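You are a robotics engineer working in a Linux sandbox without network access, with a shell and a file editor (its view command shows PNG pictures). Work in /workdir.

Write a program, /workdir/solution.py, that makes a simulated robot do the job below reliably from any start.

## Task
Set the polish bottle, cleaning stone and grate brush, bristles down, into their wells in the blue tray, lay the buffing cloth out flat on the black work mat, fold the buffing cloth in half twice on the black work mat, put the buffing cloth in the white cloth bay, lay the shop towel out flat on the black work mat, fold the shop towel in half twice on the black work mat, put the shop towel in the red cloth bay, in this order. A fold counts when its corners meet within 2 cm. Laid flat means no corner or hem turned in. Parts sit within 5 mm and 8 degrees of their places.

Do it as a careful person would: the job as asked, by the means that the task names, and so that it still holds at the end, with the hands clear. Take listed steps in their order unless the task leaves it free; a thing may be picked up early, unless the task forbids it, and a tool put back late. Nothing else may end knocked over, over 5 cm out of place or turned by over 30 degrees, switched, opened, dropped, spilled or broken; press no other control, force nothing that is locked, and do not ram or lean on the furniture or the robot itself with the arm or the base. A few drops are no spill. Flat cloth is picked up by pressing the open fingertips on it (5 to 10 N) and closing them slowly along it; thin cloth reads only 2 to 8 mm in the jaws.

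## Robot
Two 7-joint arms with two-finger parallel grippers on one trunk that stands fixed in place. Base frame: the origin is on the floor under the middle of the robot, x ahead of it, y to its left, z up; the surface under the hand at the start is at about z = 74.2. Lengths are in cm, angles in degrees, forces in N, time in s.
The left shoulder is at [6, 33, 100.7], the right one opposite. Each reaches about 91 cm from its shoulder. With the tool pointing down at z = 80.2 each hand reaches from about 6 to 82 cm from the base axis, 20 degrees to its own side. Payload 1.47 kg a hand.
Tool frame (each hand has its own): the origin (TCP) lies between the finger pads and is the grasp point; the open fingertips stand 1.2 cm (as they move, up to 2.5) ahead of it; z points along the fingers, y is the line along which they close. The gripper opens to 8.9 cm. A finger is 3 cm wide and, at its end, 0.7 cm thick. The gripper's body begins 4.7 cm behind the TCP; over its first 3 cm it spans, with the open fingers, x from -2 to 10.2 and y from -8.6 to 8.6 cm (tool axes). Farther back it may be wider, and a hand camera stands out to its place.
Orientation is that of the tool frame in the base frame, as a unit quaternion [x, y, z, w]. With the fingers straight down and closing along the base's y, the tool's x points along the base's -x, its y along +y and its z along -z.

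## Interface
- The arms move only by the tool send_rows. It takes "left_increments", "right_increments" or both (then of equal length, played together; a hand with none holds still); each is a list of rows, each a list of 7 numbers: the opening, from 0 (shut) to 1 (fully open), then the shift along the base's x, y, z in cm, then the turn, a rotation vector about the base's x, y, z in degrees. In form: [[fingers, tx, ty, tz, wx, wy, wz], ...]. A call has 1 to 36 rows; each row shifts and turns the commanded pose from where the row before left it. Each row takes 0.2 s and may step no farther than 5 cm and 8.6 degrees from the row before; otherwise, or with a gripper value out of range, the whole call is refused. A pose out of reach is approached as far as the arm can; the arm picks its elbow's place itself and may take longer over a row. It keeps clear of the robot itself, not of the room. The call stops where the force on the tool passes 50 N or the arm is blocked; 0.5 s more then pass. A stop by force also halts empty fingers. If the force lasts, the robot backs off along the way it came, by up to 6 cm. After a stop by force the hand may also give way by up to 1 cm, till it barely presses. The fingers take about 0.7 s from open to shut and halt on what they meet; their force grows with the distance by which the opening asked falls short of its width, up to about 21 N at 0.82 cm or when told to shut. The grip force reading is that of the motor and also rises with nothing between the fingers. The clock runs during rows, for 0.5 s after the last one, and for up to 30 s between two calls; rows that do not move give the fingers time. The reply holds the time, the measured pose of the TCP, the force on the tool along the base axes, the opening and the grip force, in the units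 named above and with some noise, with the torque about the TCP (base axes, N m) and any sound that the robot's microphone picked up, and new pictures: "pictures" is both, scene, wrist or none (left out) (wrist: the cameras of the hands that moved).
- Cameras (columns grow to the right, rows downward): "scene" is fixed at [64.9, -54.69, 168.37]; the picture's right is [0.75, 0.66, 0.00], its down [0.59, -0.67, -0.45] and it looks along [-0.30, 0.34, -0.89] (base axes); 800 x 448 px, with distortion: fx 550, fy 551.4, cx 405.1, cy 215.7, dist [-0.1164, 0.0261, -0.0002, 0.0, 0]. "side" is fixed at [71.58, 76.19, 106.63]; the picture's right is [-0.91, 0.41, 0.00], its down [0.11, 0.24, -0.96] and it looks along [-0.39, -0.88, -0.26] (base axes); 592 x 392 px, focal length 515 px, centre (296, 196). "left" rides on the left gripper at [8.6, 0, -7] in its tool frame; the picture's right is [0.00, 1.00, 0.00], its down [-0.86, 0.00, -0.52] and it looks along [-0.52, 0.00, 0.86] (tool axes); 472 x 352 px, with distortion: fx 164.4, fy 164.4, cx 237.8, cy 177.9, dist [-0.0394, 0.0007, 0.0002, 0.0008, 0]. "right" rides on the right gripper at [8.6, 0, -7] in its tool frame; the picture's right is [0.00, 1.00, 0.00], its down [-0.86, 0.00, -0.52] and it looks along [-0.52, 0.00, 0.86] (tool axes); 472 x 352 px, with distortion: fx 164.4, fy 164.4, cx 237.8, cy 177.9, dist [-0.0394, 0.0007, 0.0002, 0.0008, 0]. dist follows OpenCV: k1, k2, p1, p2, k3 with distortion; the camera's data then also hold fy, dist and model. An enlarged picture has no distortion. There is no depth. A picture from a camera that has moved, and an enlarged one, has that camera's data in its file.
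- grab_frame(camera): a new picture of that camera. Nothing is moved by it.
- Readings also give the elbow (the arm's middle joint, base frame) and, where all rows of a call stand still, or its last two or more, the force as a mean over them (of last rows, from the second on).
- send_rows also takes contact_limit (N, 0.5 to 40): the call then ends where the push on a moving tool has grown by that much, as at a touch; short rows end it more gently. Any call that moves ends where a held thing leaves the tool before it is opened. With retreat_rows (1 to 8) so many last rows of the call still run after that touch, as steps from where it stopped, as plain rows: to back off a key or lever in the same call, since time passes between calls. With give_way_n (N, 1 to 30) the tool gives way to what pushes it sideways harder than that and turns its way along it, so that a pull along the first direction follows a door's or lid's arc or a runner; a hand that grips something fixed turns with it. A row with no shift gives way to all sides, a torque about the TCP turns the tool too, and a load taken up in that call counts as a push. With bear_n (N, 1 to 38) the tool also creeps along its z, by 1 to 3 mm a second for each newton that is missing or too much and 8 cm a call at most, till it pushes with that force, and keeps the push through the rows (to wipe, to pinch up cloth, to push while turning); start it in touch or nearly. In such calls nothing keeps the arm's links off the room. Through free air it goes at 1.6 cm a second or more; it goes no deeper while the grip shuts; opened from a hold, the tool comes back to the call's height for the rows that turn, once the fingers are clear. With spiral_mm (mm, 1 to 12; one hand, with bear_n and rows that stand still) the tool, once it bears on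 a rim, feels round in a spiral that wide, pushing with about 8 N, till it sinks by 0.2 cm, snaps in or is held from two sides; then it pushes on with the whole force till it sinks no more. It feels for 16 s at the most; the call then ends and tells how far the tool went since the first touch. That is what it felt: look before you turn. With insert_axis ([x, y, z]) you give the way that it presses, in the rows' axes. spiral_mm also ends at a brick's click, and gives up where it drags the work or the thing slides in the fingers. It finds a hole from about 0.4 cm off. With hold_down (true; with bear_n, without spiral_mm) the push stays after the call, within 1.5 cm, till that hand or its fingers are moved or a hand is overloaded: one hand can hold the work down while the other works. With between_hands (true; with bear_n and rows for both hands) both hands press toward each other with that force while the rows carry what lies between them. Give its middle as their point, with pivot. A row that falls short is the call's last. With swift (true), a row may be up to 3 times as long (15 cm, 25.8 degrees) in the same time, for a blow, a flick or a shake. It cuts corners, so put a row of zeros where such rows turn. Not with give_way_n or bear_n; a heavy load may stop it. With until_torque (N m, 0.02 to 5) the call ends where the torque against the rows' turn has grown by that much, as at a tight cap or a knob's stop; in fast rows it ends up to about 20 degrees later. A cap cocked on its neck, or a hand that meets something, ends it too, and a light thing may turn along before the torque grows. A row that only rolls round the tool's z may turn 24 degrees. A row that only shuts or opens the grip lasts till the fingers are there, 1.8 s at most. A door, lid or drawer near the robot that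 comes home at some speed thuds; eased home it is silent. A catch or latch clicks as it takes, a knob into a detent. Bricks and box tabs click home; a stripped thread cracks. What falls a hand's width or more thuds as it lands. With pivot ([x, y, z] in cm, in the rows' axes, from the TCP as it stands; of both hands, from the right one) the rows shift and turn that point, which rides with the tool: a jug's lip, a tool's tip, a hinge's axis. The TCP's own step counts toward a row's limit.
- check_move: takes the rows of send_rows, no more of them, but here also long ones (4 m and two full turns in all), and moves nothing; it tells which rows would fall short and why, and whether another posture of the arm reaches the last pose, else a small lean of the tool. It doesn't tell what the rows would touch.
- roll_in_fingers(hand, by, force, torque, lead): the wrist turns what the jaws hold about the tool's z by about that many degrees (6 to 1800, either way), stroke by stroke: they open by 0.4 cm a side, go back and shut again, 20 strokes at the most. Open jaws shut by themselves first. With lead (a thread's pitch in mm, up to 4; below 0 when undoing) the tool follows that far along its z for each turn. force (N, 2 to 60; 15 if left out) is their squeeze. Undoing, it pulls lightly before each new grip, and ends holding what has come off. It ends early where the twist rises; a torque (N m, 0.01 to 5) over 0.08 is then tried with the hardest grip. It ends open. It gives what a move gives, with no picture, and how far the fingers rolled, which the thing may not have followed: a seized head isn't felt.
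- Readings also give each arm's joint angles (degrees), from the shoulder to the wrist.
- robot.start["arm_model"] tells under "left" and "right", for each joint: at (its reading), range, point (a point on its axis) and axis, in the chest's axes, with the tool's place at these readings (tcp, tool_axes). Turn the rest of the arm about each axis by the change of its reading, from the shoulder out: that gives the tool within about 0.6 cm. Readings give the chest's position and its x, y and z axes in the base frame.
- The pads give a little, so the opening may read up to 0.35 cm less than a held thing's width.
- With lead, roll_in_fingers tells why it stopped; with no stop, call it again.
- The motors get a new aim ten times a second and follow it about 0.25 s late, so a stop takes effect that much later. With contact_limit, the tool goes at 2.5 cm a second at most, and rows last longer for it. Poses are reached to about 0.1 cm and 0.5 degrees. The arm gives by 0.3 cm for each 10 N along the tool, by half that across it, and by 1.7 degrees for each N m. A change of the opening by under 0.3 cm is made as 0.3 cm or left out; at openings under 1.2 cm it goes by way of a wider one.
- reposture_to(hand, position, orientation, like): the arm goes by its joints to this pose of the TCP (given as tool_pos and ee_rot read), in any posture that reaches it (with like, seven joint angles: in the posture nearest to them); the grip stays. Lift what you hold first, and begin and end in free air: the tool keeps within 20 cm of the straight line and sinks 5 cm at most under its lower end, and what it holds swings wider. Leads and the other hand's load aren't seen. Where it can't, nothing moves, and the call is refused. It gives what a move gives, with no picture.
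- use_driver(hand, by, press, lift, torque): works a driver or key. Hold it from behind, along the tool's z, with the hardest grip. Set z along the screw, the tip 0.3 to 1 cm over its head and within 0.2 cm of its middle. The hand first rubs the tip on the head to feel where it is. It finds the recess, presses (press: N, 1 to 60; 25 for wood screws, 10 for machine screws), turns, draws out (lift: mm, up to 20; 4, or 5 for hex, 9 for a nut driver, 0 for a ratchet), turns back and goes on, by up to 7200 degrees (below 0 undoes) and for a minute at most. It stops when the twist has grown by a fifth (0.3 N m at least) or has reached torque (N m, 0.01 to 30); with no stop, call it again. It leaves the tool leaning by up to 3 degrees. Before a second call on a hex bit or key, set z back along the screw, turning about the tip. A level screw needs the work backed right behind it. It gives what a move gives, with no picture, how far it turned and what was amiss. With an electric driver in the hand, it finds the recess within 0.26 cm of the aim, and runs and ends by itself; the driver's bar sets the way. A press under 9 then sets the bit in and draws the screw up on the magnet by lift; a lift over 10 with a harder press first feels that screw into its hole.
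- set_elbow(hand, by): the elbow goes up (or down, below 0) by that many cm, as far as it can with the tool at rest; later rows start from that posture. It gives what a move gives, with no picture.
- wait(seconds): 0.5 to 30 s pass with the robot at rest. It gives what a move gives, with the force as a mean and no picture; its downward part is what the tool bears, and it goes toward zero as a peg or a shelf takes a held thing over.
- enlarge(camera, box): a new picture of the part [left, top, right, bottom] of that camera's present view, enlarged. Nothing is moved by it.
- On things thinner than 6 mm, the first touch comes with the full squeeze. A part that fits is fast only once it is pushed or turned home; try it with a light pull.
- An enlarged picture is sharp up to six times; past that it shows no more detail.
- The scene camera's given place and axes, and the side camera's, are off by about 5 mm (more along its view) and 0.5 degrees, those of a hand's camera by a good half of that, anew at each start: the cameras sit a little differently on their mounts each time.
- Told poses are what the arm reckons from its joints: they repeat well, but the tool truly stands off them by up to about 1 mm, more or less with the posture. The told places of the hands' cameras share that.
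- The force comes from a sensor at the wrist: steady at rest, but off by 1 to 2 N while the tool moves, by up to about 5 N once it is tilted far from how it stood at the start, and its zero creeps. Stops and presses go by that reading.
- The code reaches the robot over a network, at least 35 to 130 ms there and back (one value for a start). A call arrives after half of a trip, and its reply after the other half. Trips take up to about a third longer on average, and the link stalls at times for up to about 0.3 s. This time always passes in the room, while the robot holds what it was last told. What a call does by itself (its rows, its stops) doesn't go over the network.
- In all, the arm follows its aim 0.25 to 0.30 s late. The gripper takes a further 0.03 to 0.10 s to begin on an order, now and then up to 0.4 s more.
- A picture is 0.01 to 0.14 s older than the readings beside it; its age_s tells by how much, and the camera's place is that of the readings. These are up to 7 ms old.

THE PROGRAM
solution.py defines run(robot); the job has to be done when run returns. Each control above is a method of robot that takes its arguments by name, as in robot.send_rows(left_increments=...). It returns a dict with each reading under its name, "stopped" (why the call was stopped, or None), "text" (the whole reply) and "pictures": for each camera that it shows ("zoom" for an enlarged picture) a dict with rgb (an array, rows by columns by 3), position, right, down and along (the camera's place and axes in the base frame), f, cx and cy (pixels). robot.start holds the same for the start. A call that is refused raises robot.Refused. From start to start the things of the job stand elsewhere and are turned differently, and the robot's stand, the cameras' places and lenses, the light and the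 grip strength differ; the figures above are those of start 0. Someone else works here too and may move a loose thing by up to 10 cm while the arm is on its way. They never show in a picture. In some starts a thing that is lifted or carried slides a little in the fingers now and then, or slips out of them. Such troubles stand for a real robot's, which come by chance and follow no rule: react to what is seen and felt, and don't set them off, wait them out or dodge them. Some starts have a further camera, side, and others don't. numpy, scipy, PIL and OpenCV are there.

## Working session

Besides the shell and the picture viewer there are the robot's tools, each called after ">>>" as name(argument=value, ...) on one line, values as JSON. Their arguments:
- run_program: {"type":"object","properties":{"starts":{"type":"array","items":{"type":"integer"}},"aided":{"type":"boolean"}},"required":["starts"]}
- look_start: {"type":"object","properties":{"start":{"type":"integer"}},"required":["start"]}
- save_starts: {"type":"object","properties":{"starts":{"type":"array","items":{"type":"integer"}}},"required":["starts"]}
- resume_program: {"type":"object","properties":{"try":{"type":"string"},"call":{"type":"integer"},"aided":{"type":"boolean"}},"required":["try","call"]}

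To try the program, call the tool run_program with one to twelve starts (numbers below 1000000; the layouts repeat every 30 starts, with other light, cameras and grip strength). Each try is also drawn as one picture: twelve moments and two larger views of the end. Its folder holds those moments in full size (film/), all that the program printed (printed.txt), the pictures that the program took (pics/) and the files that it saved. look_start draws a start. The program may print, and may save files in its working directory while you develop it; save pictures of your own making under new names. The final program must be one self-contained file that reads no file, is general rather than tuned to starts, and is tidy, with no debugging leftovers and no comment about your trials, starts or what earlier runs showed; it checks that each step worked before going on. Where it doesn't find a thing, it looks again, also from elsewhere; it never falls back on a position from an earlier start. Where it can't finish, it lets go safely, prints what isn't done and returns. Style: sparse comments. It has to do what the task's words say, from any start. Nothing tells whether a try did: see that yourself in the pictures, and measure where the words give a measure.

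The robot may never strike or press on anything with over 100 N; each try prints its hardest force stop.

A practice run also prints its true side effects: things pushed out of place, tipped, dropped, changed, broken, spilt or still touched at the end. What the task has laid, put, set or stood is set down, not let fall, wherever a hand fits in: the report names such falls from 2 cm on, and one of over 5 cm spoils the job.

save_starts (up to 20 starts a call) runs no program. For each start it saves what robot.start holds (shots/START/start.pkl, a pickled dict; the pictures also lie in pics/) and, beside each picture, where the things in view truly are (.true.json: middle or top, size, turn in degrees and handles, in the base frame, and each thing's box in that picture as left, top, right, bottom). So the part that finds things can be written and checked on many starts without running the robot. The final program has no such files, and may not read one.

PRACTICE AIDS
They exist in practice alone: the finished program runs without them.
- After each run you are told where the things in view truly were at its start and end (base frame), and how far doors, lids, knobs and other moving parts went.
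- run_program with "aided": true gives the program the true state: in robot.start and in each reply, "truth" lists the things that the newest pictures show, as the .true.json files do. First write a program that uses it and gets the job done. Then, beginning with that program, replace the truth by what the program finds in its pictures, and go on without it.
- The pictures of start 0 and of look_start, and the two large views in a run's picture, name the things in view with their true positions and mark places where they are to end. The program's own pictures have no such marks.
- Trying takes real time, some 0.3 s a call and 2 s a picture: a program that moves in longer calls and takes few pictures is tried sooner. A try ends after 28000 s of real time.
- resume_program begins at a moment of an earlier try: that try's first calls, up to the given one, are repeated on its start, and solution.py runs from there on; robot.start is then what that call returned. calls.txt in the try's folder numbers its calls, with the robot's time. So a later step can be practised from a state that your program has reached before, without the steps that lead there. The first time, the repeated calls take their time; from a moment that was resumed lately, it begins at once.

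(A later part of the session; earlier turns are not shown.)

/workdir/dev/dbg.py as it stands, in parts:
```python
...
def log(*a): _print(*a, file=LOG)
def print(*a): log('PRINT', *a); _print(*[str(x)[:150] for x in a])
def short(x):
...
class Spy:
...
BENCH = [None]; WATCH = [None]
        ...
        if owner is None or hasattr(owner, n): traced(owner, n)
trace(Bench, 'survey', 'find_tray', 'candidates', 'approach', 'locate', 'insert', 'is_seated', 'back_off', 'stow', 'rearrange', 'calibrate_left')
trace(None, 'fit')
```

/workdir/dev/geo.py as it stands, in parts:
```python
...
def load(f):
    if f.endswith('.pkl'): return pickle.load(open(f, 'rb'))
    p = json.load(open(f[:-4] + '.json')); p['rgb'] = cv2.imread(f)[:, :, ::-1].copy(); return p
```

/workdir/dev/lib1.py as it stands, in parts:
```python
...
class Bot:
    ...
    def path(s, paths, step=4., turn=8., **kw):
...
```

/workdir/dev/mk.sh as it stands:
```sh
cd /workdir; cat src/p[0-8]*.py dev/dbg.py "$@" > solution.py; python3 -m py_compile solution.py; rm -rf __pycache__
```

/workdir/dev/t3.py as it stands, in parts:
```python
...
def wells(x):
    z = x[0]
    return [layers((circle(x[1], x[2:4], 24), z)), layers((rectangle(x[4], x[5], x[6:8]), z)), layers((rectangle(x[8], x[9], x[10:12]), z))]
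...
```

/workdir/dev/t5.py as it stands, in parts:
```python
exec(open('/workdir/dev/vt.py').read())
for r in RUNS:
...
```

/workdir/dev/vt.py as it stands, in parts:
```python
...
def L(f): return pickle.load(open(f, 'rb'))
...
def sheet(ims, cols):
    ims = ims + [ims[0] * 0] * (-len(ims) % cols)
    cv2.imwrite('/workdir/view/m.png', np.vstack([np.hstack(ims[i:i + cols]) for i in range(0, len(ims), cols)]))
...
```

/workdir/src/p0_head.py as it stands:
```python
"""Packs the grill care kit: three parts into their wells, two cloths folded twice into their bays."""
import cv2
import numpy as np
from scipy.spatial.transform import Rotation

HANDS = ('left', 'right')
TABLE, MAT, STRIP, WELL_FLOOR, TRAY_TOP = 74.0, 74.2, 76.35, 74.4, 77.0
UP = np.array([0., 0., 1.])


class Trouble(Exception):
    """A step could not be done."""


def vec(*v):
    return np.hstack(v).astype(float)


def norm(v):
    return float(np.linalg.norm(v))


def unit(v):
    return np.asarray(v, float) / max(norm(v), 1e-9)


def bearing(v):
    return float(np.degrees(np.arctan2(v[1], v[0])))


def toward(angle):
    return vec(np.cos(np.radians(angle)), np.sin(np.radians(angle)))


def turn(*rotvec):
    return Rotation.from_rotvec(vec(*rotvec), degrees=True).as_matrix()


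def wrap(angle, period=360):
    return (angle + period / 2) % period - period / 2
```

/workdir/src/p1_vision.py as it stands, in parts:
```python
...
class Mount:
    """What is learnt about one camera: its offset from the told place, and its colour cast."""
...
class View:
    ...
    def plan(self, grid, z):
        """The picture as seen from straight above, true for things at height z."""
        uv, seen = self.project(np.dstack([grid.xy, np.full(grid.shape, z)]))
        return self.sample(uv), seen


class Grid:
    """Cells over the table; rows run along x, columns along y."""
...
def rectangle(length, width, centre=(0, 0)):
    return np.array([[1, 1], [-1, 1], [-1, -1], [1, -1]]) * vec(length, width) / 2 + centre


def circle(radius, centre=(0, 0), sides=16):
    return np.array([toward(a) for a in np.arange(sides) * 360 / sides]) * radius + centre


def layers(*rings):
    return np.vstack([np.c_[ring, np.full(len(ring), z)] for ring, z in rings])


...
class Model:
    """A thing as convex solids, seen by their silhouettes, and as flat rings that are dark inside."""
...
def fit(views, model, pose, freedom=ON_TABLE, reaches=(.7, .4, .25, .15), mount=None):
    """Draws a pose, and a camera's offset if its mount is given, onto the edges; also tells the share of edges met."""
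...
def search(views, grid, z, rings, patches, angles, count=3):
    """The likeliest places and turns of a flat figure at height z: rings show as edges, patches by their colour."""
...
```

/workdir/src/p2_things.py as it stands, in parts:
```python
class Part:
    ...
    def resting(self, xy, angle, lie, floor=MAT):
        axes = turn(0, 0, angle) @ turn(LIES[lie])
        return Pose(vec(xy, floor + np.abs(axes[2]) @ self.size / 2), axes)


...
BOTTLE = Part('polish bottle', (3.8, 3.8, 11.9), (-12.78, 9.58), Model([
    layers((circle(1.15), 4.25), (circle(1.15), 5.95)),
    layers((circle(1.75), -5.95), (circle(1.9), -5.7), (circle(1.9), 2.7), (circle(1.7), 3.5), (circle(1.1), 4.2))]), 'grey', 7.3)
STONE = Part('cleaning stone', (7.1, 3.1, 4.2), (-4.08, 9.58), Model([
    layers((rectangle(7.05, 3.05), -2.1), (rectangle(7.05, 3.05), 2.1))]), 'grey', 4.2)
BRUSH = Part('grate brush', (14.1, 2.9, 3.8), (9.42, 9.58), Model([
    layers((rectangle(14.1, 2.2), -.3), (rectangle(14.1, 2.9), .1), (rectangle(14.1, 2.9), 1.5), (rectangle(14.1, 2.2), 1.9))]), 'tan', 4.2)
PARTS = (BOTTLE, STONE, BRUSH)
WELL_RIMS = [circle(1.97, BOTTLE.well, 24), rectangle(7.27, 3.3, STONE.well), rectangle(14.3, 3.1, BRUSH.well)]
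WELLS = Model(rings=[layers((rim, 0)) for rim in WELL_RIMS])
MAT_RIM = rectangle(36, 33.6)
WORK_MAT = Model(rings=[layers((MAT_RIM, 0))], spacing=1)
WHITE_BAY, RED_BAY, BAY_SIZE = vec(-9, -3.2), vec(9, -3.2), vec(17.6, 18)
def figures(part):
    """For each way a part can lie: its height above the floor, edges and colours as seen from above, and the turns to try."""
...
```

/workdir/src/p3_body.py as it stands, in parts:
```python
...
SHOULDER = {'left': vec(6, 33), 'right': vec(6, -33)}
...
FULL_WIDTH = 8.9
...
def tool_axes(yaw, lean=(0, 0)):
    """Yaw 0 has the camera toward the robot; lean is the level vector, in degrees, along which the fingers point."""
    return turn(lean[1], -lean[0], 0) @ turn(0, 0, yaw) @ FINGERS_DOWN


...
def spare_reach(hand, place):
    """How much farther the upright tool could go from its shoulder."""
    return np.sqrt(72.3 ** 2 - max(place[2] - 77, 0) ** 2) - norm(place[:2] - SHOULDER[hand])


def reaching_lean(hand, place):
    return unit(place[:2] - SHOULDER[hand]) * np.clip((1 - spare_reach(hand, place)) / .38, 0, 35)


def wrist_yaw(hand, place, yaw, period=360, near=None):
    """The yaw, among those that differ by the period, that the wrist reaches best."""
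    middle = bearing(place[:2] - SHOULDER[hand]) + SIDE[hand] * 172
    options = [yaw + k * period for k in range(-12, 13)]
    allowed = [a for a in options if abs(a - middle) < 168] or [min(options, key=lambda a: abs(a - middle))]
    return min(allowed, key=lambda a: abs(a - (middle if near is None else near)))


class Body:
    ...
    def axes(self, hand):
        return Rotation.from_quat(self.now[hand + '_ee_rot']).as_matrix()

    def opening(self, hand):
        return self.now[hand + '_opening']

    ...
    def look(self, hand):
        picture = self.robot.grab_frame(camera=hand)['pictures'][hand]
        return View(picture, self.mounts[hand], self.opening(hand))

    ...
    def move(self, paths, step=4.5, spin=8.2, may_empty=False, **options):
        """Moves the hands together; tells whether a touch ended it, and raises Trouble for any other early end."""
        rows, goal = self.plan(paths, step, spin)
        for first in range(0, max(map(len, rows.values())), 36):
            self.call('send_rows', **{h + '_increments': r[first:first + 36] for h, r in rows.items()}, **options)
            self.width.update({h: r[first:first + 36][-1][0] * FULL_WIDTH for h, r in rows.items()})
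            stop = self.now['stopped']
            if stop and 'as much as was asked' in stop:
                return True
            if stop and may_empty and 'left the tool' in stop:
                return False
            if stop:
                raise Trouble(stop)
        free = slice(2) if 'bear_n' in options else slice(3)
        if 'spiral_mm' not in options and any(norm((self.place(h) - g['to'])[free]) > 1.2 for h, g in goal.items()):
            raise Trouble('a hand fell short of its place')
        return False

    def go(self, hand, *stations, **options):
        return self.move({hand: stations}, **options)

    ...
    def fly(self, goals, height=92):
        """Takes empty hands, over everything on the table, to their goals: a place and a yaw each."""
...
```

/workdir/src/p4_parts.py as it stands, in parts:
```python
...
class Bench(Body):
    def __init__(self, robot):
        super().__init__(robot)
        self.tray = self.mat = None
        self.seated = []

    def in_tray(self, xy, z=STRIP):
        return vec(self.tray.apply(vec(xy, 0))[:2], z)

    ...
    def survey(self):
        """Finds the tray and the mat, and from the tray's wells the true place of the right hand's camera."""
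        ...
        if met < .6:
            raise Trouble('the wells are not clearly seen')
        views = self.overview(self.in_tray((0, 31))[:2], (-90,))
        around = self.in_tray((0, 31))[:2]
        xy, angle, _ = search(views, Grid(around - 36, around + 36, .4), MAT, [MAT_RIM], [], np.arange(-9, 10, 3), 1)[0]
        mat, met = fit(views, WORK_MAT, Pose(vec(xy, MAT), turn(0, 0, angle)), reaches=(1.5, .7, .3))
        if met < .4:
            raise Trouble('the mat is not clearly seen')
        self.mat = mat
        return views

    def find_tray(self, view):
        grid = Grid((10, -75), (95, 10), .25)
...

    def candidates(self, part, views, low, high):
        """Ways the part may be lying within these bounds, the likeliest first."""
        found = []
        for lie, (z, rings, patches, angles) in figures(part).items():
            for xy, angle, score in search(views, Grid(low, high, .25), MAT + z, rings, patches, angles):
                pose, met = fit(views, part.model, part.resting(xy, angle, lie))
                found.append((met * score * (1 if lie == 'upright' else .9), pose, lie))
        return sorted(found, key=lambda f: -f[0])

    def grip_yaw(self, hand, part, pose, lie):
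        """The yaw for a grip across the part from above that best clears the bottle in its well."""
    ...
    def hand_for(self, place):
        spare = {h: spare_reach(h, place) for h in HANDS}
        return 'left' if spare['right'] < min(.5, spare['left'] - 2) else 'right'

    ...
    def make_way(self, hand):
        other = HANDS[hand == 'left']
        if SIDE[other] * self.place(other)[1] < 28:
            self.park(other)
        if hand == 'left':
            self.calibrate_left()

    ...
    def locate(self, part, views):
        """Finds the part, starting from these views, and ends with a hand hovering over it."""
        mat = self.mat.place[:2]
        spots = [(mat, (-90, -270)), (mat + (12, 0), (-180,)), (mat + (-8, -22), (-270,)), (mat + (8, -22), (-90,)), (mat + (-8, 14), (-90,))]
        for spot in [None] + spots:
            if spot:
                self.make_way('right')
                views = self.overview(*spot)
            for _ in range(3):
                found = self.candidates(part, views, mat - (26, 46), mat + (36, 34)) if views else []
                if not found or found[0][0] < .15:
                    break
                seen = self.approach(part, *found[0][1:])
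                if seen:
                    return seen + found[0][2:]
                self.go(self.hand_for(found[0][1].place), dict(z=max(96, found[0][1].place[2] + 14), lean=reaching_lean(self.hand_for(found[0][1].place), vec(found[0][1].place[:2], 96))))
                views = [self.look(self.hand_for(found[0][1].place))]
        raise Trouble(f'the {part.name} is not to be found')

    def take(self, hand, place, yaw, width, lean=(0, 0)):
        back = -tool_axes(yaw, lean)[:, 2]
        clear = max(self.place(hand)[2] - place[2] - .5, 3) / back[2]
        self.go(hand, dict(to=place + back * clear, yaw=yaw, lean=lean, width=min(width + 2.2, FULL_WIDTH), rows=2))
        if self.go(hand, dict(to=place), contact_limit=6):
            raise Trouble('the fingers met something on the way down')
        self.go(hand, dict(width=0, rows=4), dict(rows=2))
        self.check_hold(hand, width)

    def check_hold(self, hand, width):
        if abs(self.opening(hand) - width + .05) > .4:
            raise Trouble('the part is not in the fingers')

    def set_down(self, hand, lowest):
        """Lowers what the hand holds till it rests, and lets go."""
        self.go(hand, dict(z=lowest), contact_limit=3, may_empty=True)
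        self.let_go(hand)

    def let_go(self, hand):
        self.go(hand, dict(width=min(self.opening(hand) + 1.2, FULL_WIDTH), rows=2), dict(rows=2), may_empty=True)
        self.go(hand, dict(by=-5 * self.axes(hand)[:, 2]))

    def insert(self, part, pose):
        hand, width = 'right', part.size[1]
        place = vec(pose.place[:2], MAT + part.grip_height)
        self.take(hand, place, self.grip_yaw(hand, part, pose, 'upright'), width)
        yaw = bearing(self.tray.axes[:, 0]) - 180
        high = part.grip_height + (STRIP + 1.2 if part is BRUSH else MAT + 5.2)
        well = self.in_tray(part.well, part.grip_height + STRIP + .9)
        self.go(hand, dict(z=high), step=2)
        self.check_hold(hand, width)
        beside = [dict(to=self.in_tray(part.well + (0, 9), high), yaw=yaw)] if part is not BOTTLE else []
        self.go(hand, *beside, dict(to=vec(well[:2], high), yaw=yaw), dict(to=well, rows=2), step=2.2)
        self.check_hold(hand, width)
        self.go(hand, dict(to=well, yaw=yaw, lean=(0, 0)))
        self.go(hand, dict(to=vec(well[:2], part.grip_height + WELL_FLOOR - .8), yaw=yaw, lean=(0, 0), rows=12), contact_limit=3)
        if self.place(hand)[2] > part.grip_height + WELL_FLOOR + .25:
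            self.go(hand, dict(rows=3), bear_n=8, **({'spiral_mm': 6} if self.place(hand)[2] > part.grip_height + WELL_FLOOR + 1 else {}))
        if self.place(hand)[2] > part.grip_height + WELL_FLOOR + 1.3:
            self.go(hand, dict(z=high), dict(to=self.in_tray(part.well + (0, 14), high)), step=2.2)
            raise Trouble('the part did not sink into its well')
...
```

```bash
cd /workdir && for f in e22 e24 e25 e27 e28; do echo "== $f"; cat dev/$f.py; done; echo; cat dev/vt.py dev/pk.py dev/ov.py
```

```text
== e22
def run(robot):
    b = Bot(robot); N = 'buffing cloth'; b.snap('right'); b.cloth(N)
    c = np.array(b.truth[N]['own_corners'])[:, :2]; yl = (c[0, 1] + c[3, 1]) / 2; yr = (c[1, 1] + c[2, 1]) / 2
    b.path({'left': [D(p=[53, -16, 85], yaw=180, lean=(0, 0))], 'right': [D(p=[35, -18, 85], yaw=0, lean=(0, 0))]}); b.show('turned')
    plough2(b, {'right': ([36.3, yr + 3.3], (0, -1), (-1, 0), 0, 0)}, w=4.6, drop=.165)
    b.go('right', D(d=[-.6, 0, .5], lean=(14, 0), n=3)); b.zoom('right', ZB); b.zoom('left', ZB); b.cloth(N)
    plough2(b, {'left': ([47.7, yr + 3.3], (0, -1), (1, 0), 0, 180)}, w=4.6, drop=.165, high=80)
    b.zoom('right', ZB); b.zoom('left', ZB); b.cloth(N)
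    if min(b.last[h + '_opening'] for h in H) < .1: return
    S = {'left': 0, 'right': 12}
    b.path({h: [D(p=[b.pos(h)[0], yr + 4.3, 80], lean=(S[h], 0))] for h in H}, step=2); b.zoom('right', ZB); b.zoom('left', ZB); b.cloth(N)
    X = {h: b.pos(h)[0] for h in H}; ym = (yl + yr) / 2
    b.path({h: [D(p=[X[h], y, z], lean=(S[h], -l)) for y, z, l in ((yr + 7, 83.5, 0), (ym - 2, 86.5, 0), (ym + 4, 85, 10), (yl - 5, 80, 25))] for h in H}, step=2); b.show('over'); b.zoom('right', ZB); b.zoom('left', ZB); b.cloth(N)
    b.path({h: [D(p=[X[h], yl - 1.8, 77.5], lean=(S[h], -30))] for h in H}, step=1); b.show('down'); b.zoom('right', ZB); b.zoom('left', ZB); b.cloth(N)
    b.path({h: [D(g=2 / 8.9, d=[0, .5, .3], n=2), D(n=2)] for h in H}); b.zoom('right', ZB); b.zoom('left', ZB); b.cloth(N)
    b.path({h: [D(d=[0, 2, 1.5], n=3), D(d=[0, 0, 3]), D(d=[0, -6, 2], lean=(S[h], 0))] for h in H}); b.zoom('right', ZB); b.zoom('left', ZB); b.cloth(N)
== e24
def run(robot):
    b = Bot(robot); N = 'buffing cloth'; h = 'right'; yc = -9.7; xg = 41.0; m = 3.6
    press_drag(b, {h: ([36.2, 1.6], (0, .8), 0)}, force=3, z=74.6)
    b.go(h, D(p=[38, -2, 84])); b.zoom(h, ZB); b.cloth(N)
    b.go(h, D(p=[xg, -9, 84], yaw=0)); b.snap(h); b.cloth(N)
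    plough2(b, {h: ([xg, yc + m], (0, -1), (1, 0), 0, 0)}, w=m + 1.2, drop=.25, most=4.5)
    b.zoom(h, ZB); b.cloth(N)
    if b.last[h + '_opening'] < .1: return
    b.go(h, D(d=[0, 1.5, 4.5]), D(d=[0, 3.5, 4]), D(d=[0, 4, 2.5]), D(d=[0, 1, 4]), step=2); b.zoom(h, ZB); b.cloth(N)
    bx, by = 36.6, -45.3; by += xg - 42
    b.go(h, D(z=102), D(p=[bx + 4, by + 10, 102], yaw=-180), D(p=[bx - 8, by, 99], yaw=-270), D(p=[bx - 12, by, 92], lean=(-30, 0)), D(n=3)); b.zoom(h, ZB); b.cloth(N)
    for x, z in ((-9.5, 88.5), (-3.5, 86), (1, 82.5), (5.2, 77.8)):
        b.go(h, D(p=[bx + x, by, z], lean=(-30, 0)), step=1.5); b.zoom(h, ZB); b.cloth(N)
    b.go(h, D(g=2.4 / 8.9, d=[.8, 0, .3], n=2), D(d=[1, 0, 2], n=3), D(d=[0, 0, 3]), D(p=[bx, by - 2, 88], lean=(0, 0), g=1)); b.snap(h); b.cloth(N)
== e25
def run(robot):
    b = Bot(robot); N = 'buffing cloth'; yl, yr = 3.95, -23.75
    S = {'left': -8, 'right': 15}; X = {'left': 47.9, 'right': 35.55}; ym = (yl + yr) / 2; tl = 12
    b.path({h: [D(p=[X[h], y, z], lean=(S[h], -l)) for y, z, l in ((yr + 7, 83.5, 0), (ym - 2, 86.5, 0), (ym + 4, 85, 5), (yl - 6, 80.5, tl))] for h in H}, step=2); b.show('over'); b.cloth(N)
    b.path({h: [D(p=[X[h], yl - 3.1 + 2.5 * np.sin(np.radians(tl)), 78.3], lean=(S[h], -tl))] for h in H}, step=1); b.show('down'); b.zoom('right', ZB); b.zoom('left', ZB); b.cloth(N)
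    b.path({h: [D(g=2.4 / 8.9, d=[0, .8, 0], n=2), D(n=1)] for h in H}); b.zoom('right', ZB); b.zoom('left', ZB); b.cloth(N)
    b.path({h: [D(d=[0, 3, .3], n=3), D(d=[0, 0, 3]), D(d=[0, -6, 2], lean=(S[h], 0))] for h in H}); b.zoom('right', ZB); b.zoom('left', ZB); b.cloth(N)
    h = 'right'
    b.path({'left': [D(p=[42, 30, 95], lean=(0, 0))], 'right': [D(p=[38, -4, 88], lean=(0, 0))]})
    b.go(h, D(p=[41.8, 2, 84], yaw=0)); b.snap(h); b.cloth(N)
    plough2(b, {h: ([41.8, yl - 3.7], (0, 1), (1, 0), 0, 0)}, w=5.2, drop=.25, most=4.5)
    b.zoom(h, ZB); b.cloth(N)
    if b.last[h + '_opening'] < .1: return
    b.go(h, D(d=[0, -2, 5]), D(d=[0, -4, 9]), step=2); b.zoom(h, ZB); b.cloth(N)
    bx, by = 36.6, -45.3
    b.go(h, D(z=102), D(p=[bx + 4, by + 10, 102], yaw=-140), D(p=[bx, by + 6.5, 99], yaw=-180), D(p=[bx, by + 6.2, 89], lean=(0, 15)), D(n=3)); b.zoom(h, ZB); b.cloth(N)
    b.go(h, D(p=[bx, by + 4, 86], lean=(0, 20)), D(p=[bx, by + 0, 81.5]), step=1.5); b.zoom(h, ZB); b.cloth(N)
    b.go(h, D(p=[bx, by - 4.6, 78.3]), step=1.5); b.zoom(h, ZB); b.cloth(N)
    b.go(h, D(g=2.4 / 8.9, d=[0, -.8, .3], n=2), D(d=[0, -1, 2], n=3), D(d=[0, 0, 3]), D(p=[bx, by - 2, 88], lean=(0, 0), g=1)); b.snap(h); b.cloth(N)
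== e27
def run(robot):
    b = Bot(robot); N = 'shop towel'; mx, my = 45.6, -11.1; Y = (270, -90)
    both(b, [(48, 92)], 13, 22, Y); b.snap('left'); b.cloth(N)
    c = np.array(b.truth[N]['own_corners'])[:, :2]; u = (c[0] - c[1]) / np.linalg.norm(c[0] - c[1]); o = -np.array([u[1], -u[0]]); a = np.degrees(np.arctan2(-u[0], u[1]))
    plough2(b, {'left': (c[0] - 1.7 * u - 4.0 * o, o, (1, 0), 0, 270 + a)}, z=74.0, w=5.6, drop=.11, most=2.5); b.zoom('left', ZB)
    plough2(b, {'right': (c[1] + 1.7 * u - 3.3 * o, o, (1, 0), 0, -90 + a)}, z=74.0, w=4.6, drop=.11, most=2.5); b.zoom('right', ZB); b.cloth(N)
    if min(b.last[h + '_opening'] for h in H) < .1: return
    half = np.linalg.norm(b.pos('left') - b.pos('right')) / 2; cy = (b.pos('left') + b.pos('right'))[1] / 2
    both(b, [(53, 80)], half, cy, Y); half = taut(b, 3); b.zoom('left', ZB); b.zoom('right', ZB)
    def fly(pts, cy, **k): return b.path({h: [D(p=[x, cy + s * half, z], lean=(l, 0), yaw=y) for x, z, l in pts] for (h, s), y in zip(SS, Y)}, **k)
    fly([(54, 90, 10), (54, 104, 20)], cy - 3); b.snap('scene'); b.cloth(N)
    fly([(mx + 17, 104, 25)], my); b.rows(left_increments=[[0] * 7] * 4); b.snap('scene'); b.cloth(N)
    fly([(mx + 12, 101.5, 20), (mx - 6, 84, 8), (mx - 11.5, 79.3, 0)], my, step=2); b.show('laid'); b.zoom('left', ZB); b.cloth(N)
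    b.path({h: [D(g=4 / 8.9, d=[-2, 0, 0]), D(d=[-1, 0, 1], n=2)] for h in H}); b.zoom('left', ZB); b.zoom('right', ZB)
    both(b, [(mx - 10, 92), (mx - 2, 94)], 13, my, Y); b.snap('right'); b.snap('left'); b.cloth(N)
== e28
def run(robot):
    b = Bot(robot); N = 'shop towel'; mx, my = 45.6, -11.1; Y = (270, -90)
    for k in range(3):
        b.snap('left'); b.cloth(N)
        c = np.array(b.truth[N]['own_corners'])[:, :2]
        dl, dr = ((3.5, -.8), (0.5, -1.2)) if k == 0 else ((3, 0), (3, 0))
        press_drag(b, {'left': (c[3] + [-1.6, -2], dl, 270), 'right': (c[2] + [-1.6, 2], dr, -90)})
        both(b, [(mx - 8, 86)], 13, my - 4, Y); b.zoom('left', [50, 30, 400, 290]); b.zoom('right', [50, 30, 400, 290])
    b.snap('left'); b.cloth(N)

import sys, glob, pickle, time
exec(open('/workdir/src/p0_head.py').read() + open('/workdir/src/p1_vision.py').read() + open('/workdir/src/p2_things.py').read())
np.set_printoptions(precision=2, suppress=True, linewidth=200)
def L(f): return pickle.load(open(f, 'rb'))
def V(f, mount, h='right'):
    p = L(f); v = View(p, mount, p['pose'][h + '_opening']); v.T = {t['name']: t for t in p['truth'] or []}; v.raw = p; return v
def draw(v, model, pose, k=2, crop=None):
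    im = cv2.resize(v.raw['rgb'][:, :, ::-1], None, fx=k, fy=k, interpolation=cv2.INTER_CUBIC)
    P = model.outline(v, pose)[0]; uv = (v.project(pose.apply(P))[0] + .5) * k
    for p in uv: cv2.circle(im, (int(p[0]), int(p[1])), 1, (0, 255, 0), -1)
    if crop:
        c = (v.project(pose.place)[0] * k).astype(int); im = cv2.getRectSubPix(im, (crop, crop), (float(c[0]), float(c[1])))
    return im
def sheet(ims, cols):
    ims = ims + [ims[0] * 0] * (-len(ims) % cols)
    cv2.imwrite('/workdir/view/m.png', np.vstack([np.hstack(ims[i:i + cols]) for i in range(0, len(ims), cols)]))
RUNS = sorted(glob.glob('/workdir/runs/048_*'))
def calibrated(r):
    m = Mount(); sv = V(r + '/sv0.pkl', m); vs = [V(r + f'/tr{k}.pkl', m) for k in range(3)] + [sv]
    tr = vec(vs[0].T['care kit tray']['centre'][:2], STRIP)
    p, q = fit(vs, WELLS, Pose(tr, np.eye(3)), reaches=(.7, .5, .3, .2, .15), mount=m); return m, p, q, tr
def true_pose(part, t): return Pose(t['centre'], turn(0, 0, t['yaw'] + 90))
import sys; sys.path.insert(0,'/workdir/dev')
from geo import *
# usage: pk.py cols width files...
cols, w = int(sys.argv[1]), int(sys.argv[2]); ims = []
for f in sys.argv[3:]:
    im = load(f)['rgb'][:, :, ::-1]; im = cv2.resize(im, (w, int(im.shape[0] * w / im.shape[1])), interpolation=cv2.INTER_CUBIC if w > im.shape[1] else cv2.INTER_AREA)
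    cv2.putText(im, '/'.join(f.split('/')[-2:])[4:-4], (4, 14), 0, .5, (0, 255, 255), 1); ims.append(im)
h = max(i.shape[0] for i in ims); ims = [np.vstack([i, np.zeros((h - i.shape[0], w, 3), np.uint8)]) for i in ims]
ims += [np.zeros((h, w, 3), np.uint8)] * (-len(ims) % cols)
cv2.imwrite('/workdir/view/m.png', np.vstack([np.hstack(ims[i:i + cols]) for i in range(0, len(ims), cols)]))
import sys; sys.path.insert(0, '/workdir/dev')
from geo import *
# usage: ov.py x0 x1 y0 y1 z res files...  -> view/m.png ; far is up, left is left
x0, x1, y0, y1, z, res = map(float, sys.argv[1:7]); ims = []
for f in sys.argv[7:]:
    p = load(f); im = ortho(p, x0, x1, y0, y1, z, res)[::-1, ::-1, ::-1].copy()
    px = lambda x, y: (int((y1 - y) * res), int((x1 - x) * res))
    for x in range(int(np.ceil(x0 / 5) * 5), int(x1), 5):
        for y in range(int(np.ceil(y0 / 5) * 5), int(y1), 5): cv2.circle(im, px(x, y), 1, (255, 255, 255), -1)
        cv2.putText(im, str(x), (0, px(x, 0)[1]), 0, .4, (255, 255, 0))
    for y in range(int(np.ceil(y0 / 5) * 5), int(y1), 5): cv2.putText(im, str(y), (px(0, y)[0], 12), 0, .4, (255, 255, 0))
    for t in p.get('truth') or []:
        for c in t.get('own_corners', []): cv2.circle(im, px(c[0], c[1]), 3, (0, 0, 255), 1)
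    ims.append(im)
cv2.imwrite('/workdir/view/m.png', np.hstack(ims))
```

```bash
cd /workdir && python3 -c "
import json
for t in json.load(open('shots/0/pics/000_scene.true.json')) if __import__('os').path.exists('shots/0/pics/000_scene.true.json') else []: print(t)
" | cut -c1-400; ls shots/0 shots/0/pics; ls runs/049_start1 | tr '\n' ' '
```

```text
time_s
things
shots/0:
pics
start.pkl

shots/0/pics:
000_left.json
000_left.png
000_left.true.json
000_right.json
000_right.png
000_right.true.json
000_scene.json
000_scene.png
000_scene.true.json
000_side.json
000_side.png
000_side.true.json
calls.txt film film.png log.txt pics printed.txt solution.py v004.pkl v007.pkl v009.pkl v011.pkl v013.pkl v015.pkl v026.pkl v028.pkl v030.pkl v041.pkl v043.pkl v045.pkl v055.pkl v057.pkl v059.pkl v070.pkl v074.pkl v076.pkl v079.pkl v081.pkl 
```

```bash
cd /workdir && python3 -c "
import json
for t in json.load(open('shots/0/pics/000_scene.true.json'))['things']: print(t)
" | cut -c1-420; cat > dev/pv.py <<'E'
exec(open('/workdir/dev/vt.py').read())
# usage: pv.py x0 x1 y0 y1 z res cols files  -> plan views with calibrated mounts; far is up, left is left
def PV(f):
    p = L(f); m = Mount()
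    if p.get('offset') is not None: m.offset = np.array(p['offset']); m.white = p.get('white')
    h = p['hand']; v = View(p, m, p['pose'][h + '_opening'] if h in HANDS else None); v.T = {t['name']: t for t in p['truth'] or []}; v.raw = p; return v
def plan_image(v, x0, x1, y0, y1, z, res, mask=False):
    g = Grid((x0, y0), (x1, y1), 1 / res); rgb, seen = v.plan(g, z)
    im = np.clip(rgb * v.mount.white, 0, 255)[..., ::-1]
    if mask: im = im * (.4 + .6 * seen[..., None])
    return np.ascontiguousarray(im.astype(np.uint8)[::-1, ::-1])
def ticks(im, x0, x1, y0, y1, res):
    px = lambda x, y: (int((y1 - y) * res) - 1, int((x1 - x) * res) - 1)
    for x in range(int(np.ceil(x0 / 5) * 5), int(x1), 5):
        for y in range(int(np.ceil(y0 / 5) * 5), int(y1), 5): cv2.circle(im, px(x, y), 1, (255, 255, 255), -1)
        cv2.putText(im, str(x), (0, px(x, 0)[1]), 0, .4, (255, 255, 0))
    for y in range(int(np.ceil(y0 / 5) * 5), int(y1), 5): cv2.putText(im, str(y), (px(0, y)[0], 12), 0, .4, (255, 255, 0))
    return px
if __name__ == '__main__':
    x0, x1, y0, y1, z, res, cols = map(float, sys.argv[1:8]); ims = []
    for f in sys.argv[8:]:
        v = PV(f); im = plan_image(v, x0, x1, y0, y1, z, res); px = ticks(im, x0, x1, y0, y1, res)
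        for t in v.T.values():
            for c in t.get('own_corners', []): cv2.circle(im, px(c[0], c[1]), 3, (0, 0, 255), 1)
        cv2.putText(im, f[-22:-4], (30, im.shape[0] - 6), 0, .45, (0, 255, 255)); ims.append(im)
    sheet(ims, int(cols))
E
grep -m1 "^tray" runs/049_start1/log.txt; python3 dev/pv.py 20 76 -58 -10 77 12 2 runs/049_start1/v011.pkl runs/049_start1/v070.pkl
```

```text
{'name': 'polish bottle', 'centre': [46.0, -0.5, 80.1], 'size': [3.8, 3.8, 11.9], 'yaw': 168.0, 'tilt': 0, 'foot_top_z': [74.2, 86.1], 'box': [504, 148, 532, 193]}
{'name': 'cleaning stone', 'centre': [33.0, -6.5, 76.3], 'size': [3.1, 7.1, 4.2], 'yaw': -17.0, 'tilt': 0, 'foot_top_z': [74.2, 78.4], 'box': [424, 144, 463, 181]}
{'name': 'grate brush', 'centre': [51.1, -21.3, 76.1], 'size': [2.9, 14.1, 3.8], 'yaw': -60.0, 'tilt': 0, 'foot_top_z': [74.2, 78.0], 'box': [430, 256, 510, 290]}
{'name': 'buffing cloth', 'centre': [29.9, 26.3, 74.5], 'corners': [[40.0, 38.9, 74.1], [19.6, 39.8, 74.1], [20.8, 13.5, 74.1], [39.4, 12.4, 74.1]], 'top_z': 76.7, 'own_corners': [[19.6, 39.8, 74.1], [20.8, 13.5, 74.1], [39.4, 12.4, 74.1], [40.0, 38.9, 74.1]], 'lies_open': 0.64, 'box': [478, 12, 593, 128]}
{'name': 'black work mat', 'top': [40.6, -11.1, 74.2], 'size': [33.6, 36.0], 'yaw': -90.0}
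{'name': 'white cloth bay', 'top': [31.6, -45.3, 74.3], 'size': [18.0, 17.6], 'yaw': -90.0}
{'name': 'shop towel', 'centre': [59.6, 26.7, 74.9], 'corners': [[53.7, 40.7, 75.2], [45.8, 15.9, 74.2], [67.5, 12.9, 74.1], [72.2, 38.2, 74.1]], 'top_z': 77.6, 'own_corners': [[54.1, 40.9, 74.1], [45.8, 15.9, 74.2], [67.5, 12.9, 74.1], [72.2, 38.2, 74.1]], 'lies_open': 0.61, 'box': [558, 78, 717, 204]}
{'name': 'red cloth bay', 'top': [49.6, -45.3, 74.3], 'size': [18.0, 17.6], 'yaw': -90.0}
{'name': 'care kit tray', 'centre': [40.6, -42.1, 75.5], 'size': [25.2, 36.4, 3.0], 'yaw': -90.0, 'tilt': 0, 'foot_top_z': [74.0, 77.0], 'box': [221, 209, 475, 454]}
tray <[ 40.59 -32.13  76.35] -0> mat <[40.71 -1.22 74.2 ] -0> [-0.02  0.15  0.08  0.17  0.02 -0.55]
```

View /workdir/view/m.png

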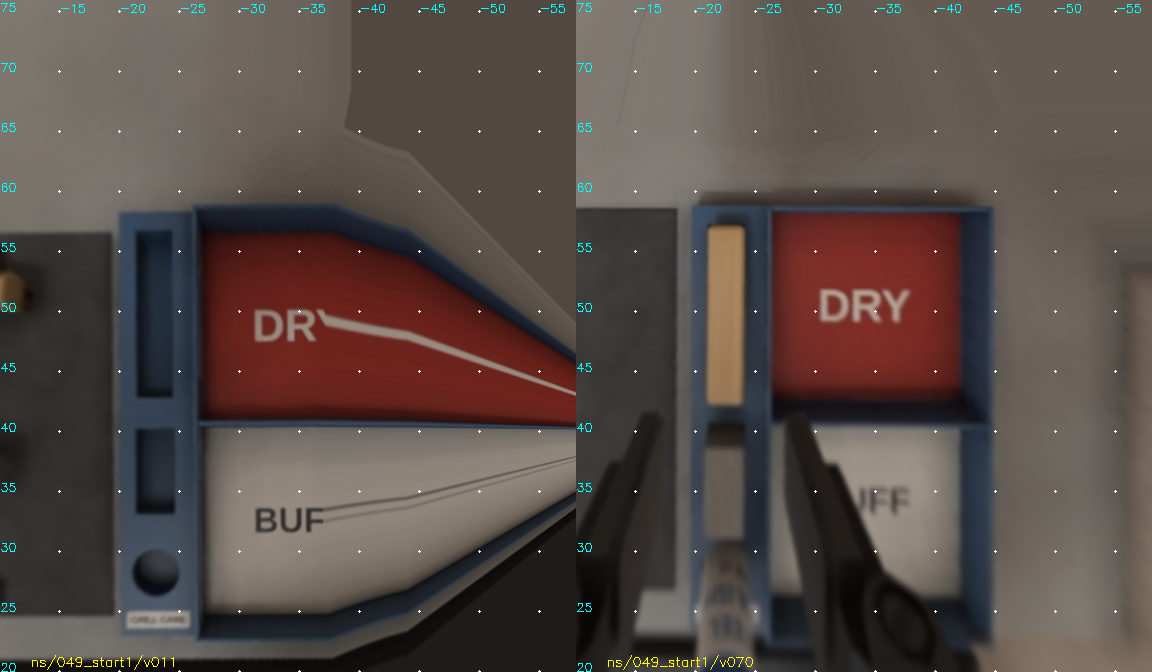

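```bash
cd /workdir && for s in 1 5 9 23; do echo "== $s"; grep -n "PRINT\|left the tool" runs/049_start$s/log.txt | cut -c1-200; done; grep -n -A6 "left the tool" runs/049_start5/log.txt | cut -c1-170 | head -30; cat runs/049_start5/printed.txt | cut -c1-300 | head -20
```

```text
== 1
131:   #50 t87.1 send  r [ 50.03 -19.42  81.86] F[0.1, -0.1, 0.1] op 0.0 gf 20.2 ey -28 j7 14 15 (right hand): the held thing left the tool; the commanded
132:PRINT grate brush: stopped in row 15 (right hand): the held thing left the tool; the commanded pose is now the measured one
== 5
89:PRINT cleaning stone: the part is not in the fingers
91:   #37 t60.9 send  l [ 40.04  35.92 102.06] F[-0.1, 0.1, -0.2] op 8.89 gf 0.1 ey 40 j7 -172 1 (right hand): the held thing left the tool; the commanded 
== 9
111:PRINT cleaning stone: stopped in row 3 (right hand): it sank and bears again, or is held from two sides; the commanded pose is now the measured one
154:PRINT cleaning stone: stopped in row 3 (right hand): it sank and bears again, or is held from two sides; the commanded pose is now the measured one
198:PRINT cleaning stone: the part did not sink into its well
233:PRINT cleaning stone: not yet
265:PRINT cleaning stone: not yet
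297:PRINT cleaning stone: not yet
329:PRINT cleaning stone: not yet
361:PRINT cleaning stone: not yet
393:PRINT cleaning stone: not yet
425:PRINT cleaning stone: not yet
433:PRINT e "solution.py", line 719, in stow
== 23
91:   #37 t60.9 send  l [ 40.04  35.92 102.06] F[-0.1, 0.1, -0.2] op 8.89 gf 0.1 ey 40 j7 -172 1 (right hand): the held thing left the tool; the commanded 
92-   #38 t62.4 send  l [ 39.97  36.   102.09] F[0.0, 0.0, -0.1] op 8.89 gf 0.0 ey 40 j7 -172 
93-   #39 t63.6 send  r [ 28.23 -13.25  96.98] F[-0.4, 0.5, -0.3] op 0.0 gf 21.8 ey -45 j7 -72 
94-   #40 t65.0 send  r [ 28.25 -13.24  97.03] F[-0.1, 0.3, -0.1] op 8.89 gf 0.1 ey -45 j7 -72 
95-   #41 look right
96-      true [28.0, -13.7, 76.3] yaw -148.0 tilt 0
97-locate (cleaning stone ())
cleaning stone: the part is not in the fingers
```

```bash
cd /workdir && python3 - <<'E'
import re
p = open('src/p2_things.py').read()
p = p.replace("""WELLS = Model(rings=[layers((rim, 0)) for rim in WELL_RIMS])
""", """WELLS = Model(rings=[layers((rim, 0)) for rim in WELL_RIMS])
TRAY_HULL = layers((rectangle(36.4, 25.2), TABLE - STRIP), (rectangle(36.4, 25.2), 0), (rectangle(36.4, 18.8, (0, -3.2)), TRAY_TOP - STRIP))
""")
open('src/p2_things.py', 'w').write(p)

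p = open('src/p3_body.py').read()
p = p.replace("""            if stop and 'as much as was asked' in stop:
                return True
""", """            if stop and ('as much as was asked' in stop or 'spiral_mm' in options):
                return True
""")
open('src/p3_body.py', 'w').write(p)

p = open('src/p4_parts.py').read()
p = p[:p.index("    def take(self")]
p = p.replace("        self.seated = []\n", "        self.seated, self.loose = [], {}\n")
p = p.replace("""        self.mat = mat
        return views
""", """        self.mat = mat
        self.loose = {part: self.candidates(part, views)[0][1] for part in PARTS}
        return views
""")
p = p.replace("""    def candidates(self, part, views, low, high):
        \"\"\"Ways the part may be lying within these bounds, the likeliest first.\"\"\"
        found = []
        for lie, (z, rings, patches, angles) in figures(part).items():
            for xy, angle, score in search(views, Grid(low, high, .25), MAT + z, rings, patches, angles):
                pose, met = fit(views, part.model, part.resting(xy, angle, lie))
""", """    def refit_tray(self):
        \"\"\"Follows the tray, which may have been shifted, by its outline and its empty wells.\"\"\"
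        model = Model([TRAY_HULL], [layers((rim, 0)) for rim, part in zip(WELL_RIMS, PARTS) if part not in self.seated], spacing=.5)
        self.make_way('right')
        views = []
        for xy, z, yaw in (((-2, 9), 100, -270), ((2, 11), 94, -180)):
            self.fly({'right': (self.in_tray(xy, z), yaw)})
            views.append(self.look('right'))
        fits = [fit(views, model, self.tray, reaches=(1.5, 1, .6, .4, .25, .15))]
        if fits[0][1] < .5:
            known = self.tray
            self.find_tray(views[0])
            fits.append(fit(views, model, self.tray, reaches=(1.5, 1, .6, .4, .25, .15)))
            self.tray = known
        tray, met = max(fits, key=lambda f: f[1])
        if met < .35:
            raise Trouble('the tray is not clearly seen')
        self.tray = tray

    def floor_at(self, xy):
        x, y, _ = (vec(xy, STRIP) - self.tray.place) @ self.tray.axes
        return STRIP if abs(x) < 18.2 and 6.2 < y < 12.6 else MAT

    def candidates(self, part, views):
        \"\"\"Ways the part may be lying, the likeliest first.\"\"\"
        grid, found = Grid(self.mat.place[:2] - (26, 46), self.mat.place[:2] + (36, 34), .25), []
        for lie, (z, rings, patches, angles) in figures(part).items():
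            for xy, angle, score in search(views, grid, MAT + z, rings, patches, angles):
                pose, met = fit(views, part.model, part.resting(xy, angle, lie))
""")
p = p.replace("self.candidates(part, views, mat - (26, 46), mat + (36, 34))", "self.candidates(part, views)")
p = p.replace("""                self.go(self.hand_for(found[0][1].place), dict(z=max(96, found[0][1].place[2] + 14), lean=reaching_lean(self.hand_for(found[0][1].place), vec(found[0][1].place[:2], 96))))
                views = [self.look(self.hand_for(found[0][1].place))]
""", """                hand = self.hand_for(found[0][1].place)
                self.fly({hand: (vec(self.place(hand)[:2], 98), self.yaw(hand))})
                views = [self.look(hand)]
""")
p += '''    def take(self, hand, place, yaw, width, lean=(0, 0)):
        back = -tool_axes(yaw, lean)[:, 2]
        clear = np.clip(self.place(hand)[2] - place[2] - .5, 3, 7)
        over = dict(to=place + back * clear, yaw=yaw, lean=lean, width=min(width + 2.2, FULL_WIDTH), rows=2)
        self.go(hand, *([dict(over, z=self.place(hand)[2])] if norm(lean) > 3 else []), over)
        if self.go(hand, dict(to=place), contact_limit=6):
            raise Trouble('the fingers met something on the way down')
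        self.go(hand, dict(width=0, rows=4), dict(rows=2))
        self.check_hold(hand, width)

    def check_hold(self, hand, width):
        if abs(self.opening(hand) - width + .05) > .4:
            raise Trouble('the part is not in the fingers')

    def set_down(self, hand, height):
        """Lowers what the hand holds till it rests, as it should at this height of the TCP, and lets go."""
        self.go(hand, dict(z=height - 1.2), contact_limit=3, may_empty=True)
        self.let_go(hand)

    def let_go(self, hand):
        self.go(hand, dict(width=min(self.opening(hand) + 1.2, FULL_WIDTH), rows=2), dict(rows=2), may_empty=True)
        self.go(hand, dict(by=-5 * self.axes(hand)[:, 2]))

    def clearance(self, part, start, end):
        """How far the way from start to end keeps from the other loose parts."""
        gaps = [99]
        for other, pose in self.loose.items():
            if other is not part and other not in self.seated:
                length = max(pose.axes.T * other.size[:, None], key=lambda a: norm(a[:2]))[:2]
                spine = pose.place[:2] + np.linspace(-.4, .4, 5)[:, None] * length
                gaps.append(np.linalg.norm(np.linspace(start[:2], end[:2], 30)[:, None] - spine, axis=-1).min() - 1.9)
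        return min(gaps)

    def free_spot(self, part):
        spots = [vec(x, self.mat.place[1] + y) for x in np.arange(-12, 13, 2) + self.mat.place[0] for y in range(-6, 13, 2)]
        return max(spots, key=lambda s: min(self.clearance(part, s - (14, 4), s + (8, 2)), 12) - abs(s[0] - 49) / 4 - abs(s[1] + 2) / 8)

    def insert(self, part, pose):
        hand, width = 'right', part.size[1]
        place = vec(pose.place[:2], pose.place[2] - part.size[2] / 2 + part.grip_height)
        self.take(hand, place, self.grip_yaw(hand, part, pose, 'upright'), width)
        yaw = bearing(self.tray.axes[:, 0]) - 180
        well = self.in_tray(part.well, part.grip_height + STRIP + .9)
        beside = self.in_tray(part.well + (0, 9))
        high = part.grip_height + (STRIP + 1.2 if self.clearance(part, place, beside) > part.size[0] / 2 + 1.5 else MAT + 4.9)
        self.go(hand, dict(z=high), step=2)
        self.check_hold(hand, width)
        self.go(hand, dict(to=beside, z=high, yaw=yaw), dict(to=well, z=high), dict(to=well, rows=2), step=2.2)
        self.check_hold(hand, width)
        home = part.grip_height + WELL_FLOOR
        self.go(hand, dict(to=well, yaw=yaw, lean=(0, 0)))
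        self.go(hand, dict(to=well, z=home - .8, yaw=yaw, lean=(0, 0), rows=12), contact_limit=3)
        if self.place(hand)[2] > home + .25:
            self.go(hand, dict(rows=3), bear_n=8, **({'spiral_mm': 6} if self.place(hand)[2] > home + 1 else {}))
        if self.place(hand)[2] > home + 1.3:
            self.go(hand, dict(z=high), dict(to=beside, z=high), dict(to=self.free_spot(part).tolist() + [high]), step=2.2)
            self.set_down(hand, part.grip_height + MAT)
            raise Trouble('the part did not sink into its well')
        self.let_go(hand)

    def is_seated(self, part):
        yaw = bearing(self.tray.axes[:, 0])
        self.fly({'right': (self.in_tray(part.well, 92), yaw - 180)}, 91)
        home = part.resting(self.in_tray(part.well)[:2], yaw, 'upright', WELL_FLOOR)
        pose, met = fit([self.look('right')], part.model, home, reaches=(.4, .25, .15))
        return met > .45 and norm(pose.place - home.place) < .4

    def shift(self, hand, part, pose, lie, spin):
        """Carries the part, as it lies, to a free spot and turns it there."""
        yaw = self.grip_yaw(hand, part, pose, lie)
        spot = self.free_spot(part)
        yaw = min((yaw, wrist_yaw(hand, pose.place, yaw + 180)), key=lambda a: abs(a + spin - wrist_yaw(hand, spot, 180)))
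        tall = np.abs(pose.axes[2]) @ part.size
        grip = max(min(tall * .62, tall - 2), tall - 4, 2.8)
        place = vec(pose.place[:2], pose.place[2] - tall / 2 + grip)
        lean = reaching_lean(hand, place)
        width = np.abs(tool_axes(yaw)[:, 1] @ pose.axes) @ part.size if part is not BOTTLE else part.size[1]
        self.take(hand, place, yaw, width, lean)
        along = toward(yaw + spin) * (lean @ toward(yaw))
        high = max(place[2] + 1, grip + MAT + 4.9)
        self.go(hand, dict(z=high, lean=reaching_lean(hand, vec(place[:2], high))), dict(to=vec(spot, high), yaw=wrist_yaw(hand, spot, yaw + spin), lean=along), step=2.2)
        self.check_hold(hand, width)
        self.set_down(hand, grip + MAT)

    def rearrange(self, hand, part, pose, lie):
        """One step toward having the part upright within the right hand's reach: a shift, or a quarter tumble."""
        if lie == 'upright':
            return self.shift(hand, part, pose, lie, 0)
        rising = 2 if abs(pose.axes[2, 2]) < .5 and (part is not BRUSH or lie == 'end') else 0
        tall, wide = np.abs(pose.axes[2]) @ part.size, part.size[rising]
        leans = vec(62, -28) if tall < wide else vec(-28, 62)
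        out = unit(pose.place[:2] - SHOULDER['right'])
        up = pose.axes[:, rising]
        if (part is STONE or rising == 0) and up[:2] @ out * leans[0] > 0:
            up = -up
        spin = wrap(bearing(-out * leans[0]) - bearing(up))
        if abs(spin) > 25 or norm(self.free_spot(part) - pose.place[:2]) > 5 or pose.place[2] - tall / 2 > MAT + .5:
            return self.shift(hand, part, pose, lie, spin)
        out = -unit(up[:2]) * np.sign(leans[0])
        first, last = max(tall / 2, 2.7), max(wide / 2, 2.7)
        place = pose.place + (first - tall / 2) * UP + (last - wide / 2) * up
        yaw = wrist_yaw('right', place, bearing(out) + 180)
        width = np.abs(np.cross(up, UP) @ pose.axes) @ part.size if part is not BOTTLE else part.size[1]
        self.take('right', place, yaw, width, out * leans[0])
        self.go('right', dict(z=MAT + np.hypot(first, last) + 1.2), dict(lean=out * leans[1]), step=2, spin=6)
        self.check_hold('right', width)
        self.set_down('right', last + MAT)

    def back_off(self):
        """Sets down whatever a hand still holds and lifts both hands clear."""
        for hand in HANDS * 2:
            try:
                if self.width[hand] < .1 and self.opening(hand) > 1.5:
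                    self.set_down(hand, MAT + 3)
                here = vec(self.place(hand)[:2], max(self.place(hand)[2], 96))
                if self.width[hand] < FULL_WIDTH or self.place(hand)[2] < 95:
                    self.go(hand, dict(z=max(self.place(hand)[2], 86), width=max(self.width[hand], 3)),
                            dict(to=here, lean=reaching_lean(hand, here)), dict(width=FULL_WIDTH))
            except Trouble as trouble:
                print(f'While backing off: {trouble}')

    def stow(self, part, views):
        for attempt in range(12):
            try:
                hand, pose, lie = self.locate(part, views)
                self.loose[part] = pose
                if lie != 'upright' or hand != 'right' or spare_reach(hand, pose.place) < .5:
                    self.rearrange(hand, part, pose, lie)
                    self.back_off()
                elif norm((pose.place - self.in_tray(part.well))[:2]) < 1.5 and self.is_seated(part):
                    break
                else:
                    self.insert(part, pose)
                    if self.is_seated(part):
                        break
                    self.refit_tray()
            except Trouble as trouble:
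                print(f'{part.name}: {trouble}')
                self.back_off()
                self.refit_tray()
            views = [self.look('right')]
        else:
            raise Trouble(f'the {part.name} is not in its well')
        self.seated.append(part)

'''
p = p.replace("""    def floor_at(self, xy):
        x, y, _ = (vec(xy, STRIP) - self.tray.place) @ self.tray.axes
        return STRIP if abs(x) < 18.2 and 6.2 < y < 12.6 else MAT

""", "")
open('src/p4_parts.py', 'w').write(p)
p = open('dev/dbg.py').read()
p = p.replace("'rearrange', ", "'rearrange', 'shift', 'refit_tray', 'free_spot', ")
open('dev/dbg.py', 'w').write(p)
E
cat > dev/r2.py <<'E'
def topple(b, part, views, how):
    hand, pose, lie = b.locate(part, views)
    yaw = b.grip_yaw(hand, part, pose, lie)
    place = vec(pose.place[:2], MAT + part.grip_height)
    b.take(hand, place, yaw, part.size[1])
    s = b.free_spot(part)
    b.go(hand, dict(z=place[2] + 5), dict(to=vec(s + (-4, 3), place[2] + 5), yaw=-120), dict(lean=how), step=2)
    b.go(hand, dict(z=78), contact_limit=2)
    b.go(hand, dict(width=8, rows=3), dict(rows=2), dict(z=96), dict(lean=(0, 0)), may_empty=True); b.back_off()
def run(robot):
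    b = Bench(Spy(robot)); BENCH[0] = b
    try:
        views = b.survey(); log('tray', short(b.tray), 'mat', short(b.mat), b.mounts['right'].offset)
        for part in PARTS:
            try: topple(b, part, views, toward(-30) * 52)
            except Trouble as t: print('topple', t); b.back_off()
            b.stow(part, [b.look('right')])
    except Exception: print(traceback.format_exc()[-150:]); log(traceback.format_exc())
E
sh dev/mk.sh dev/r2.py
```

```text
(no output)
```

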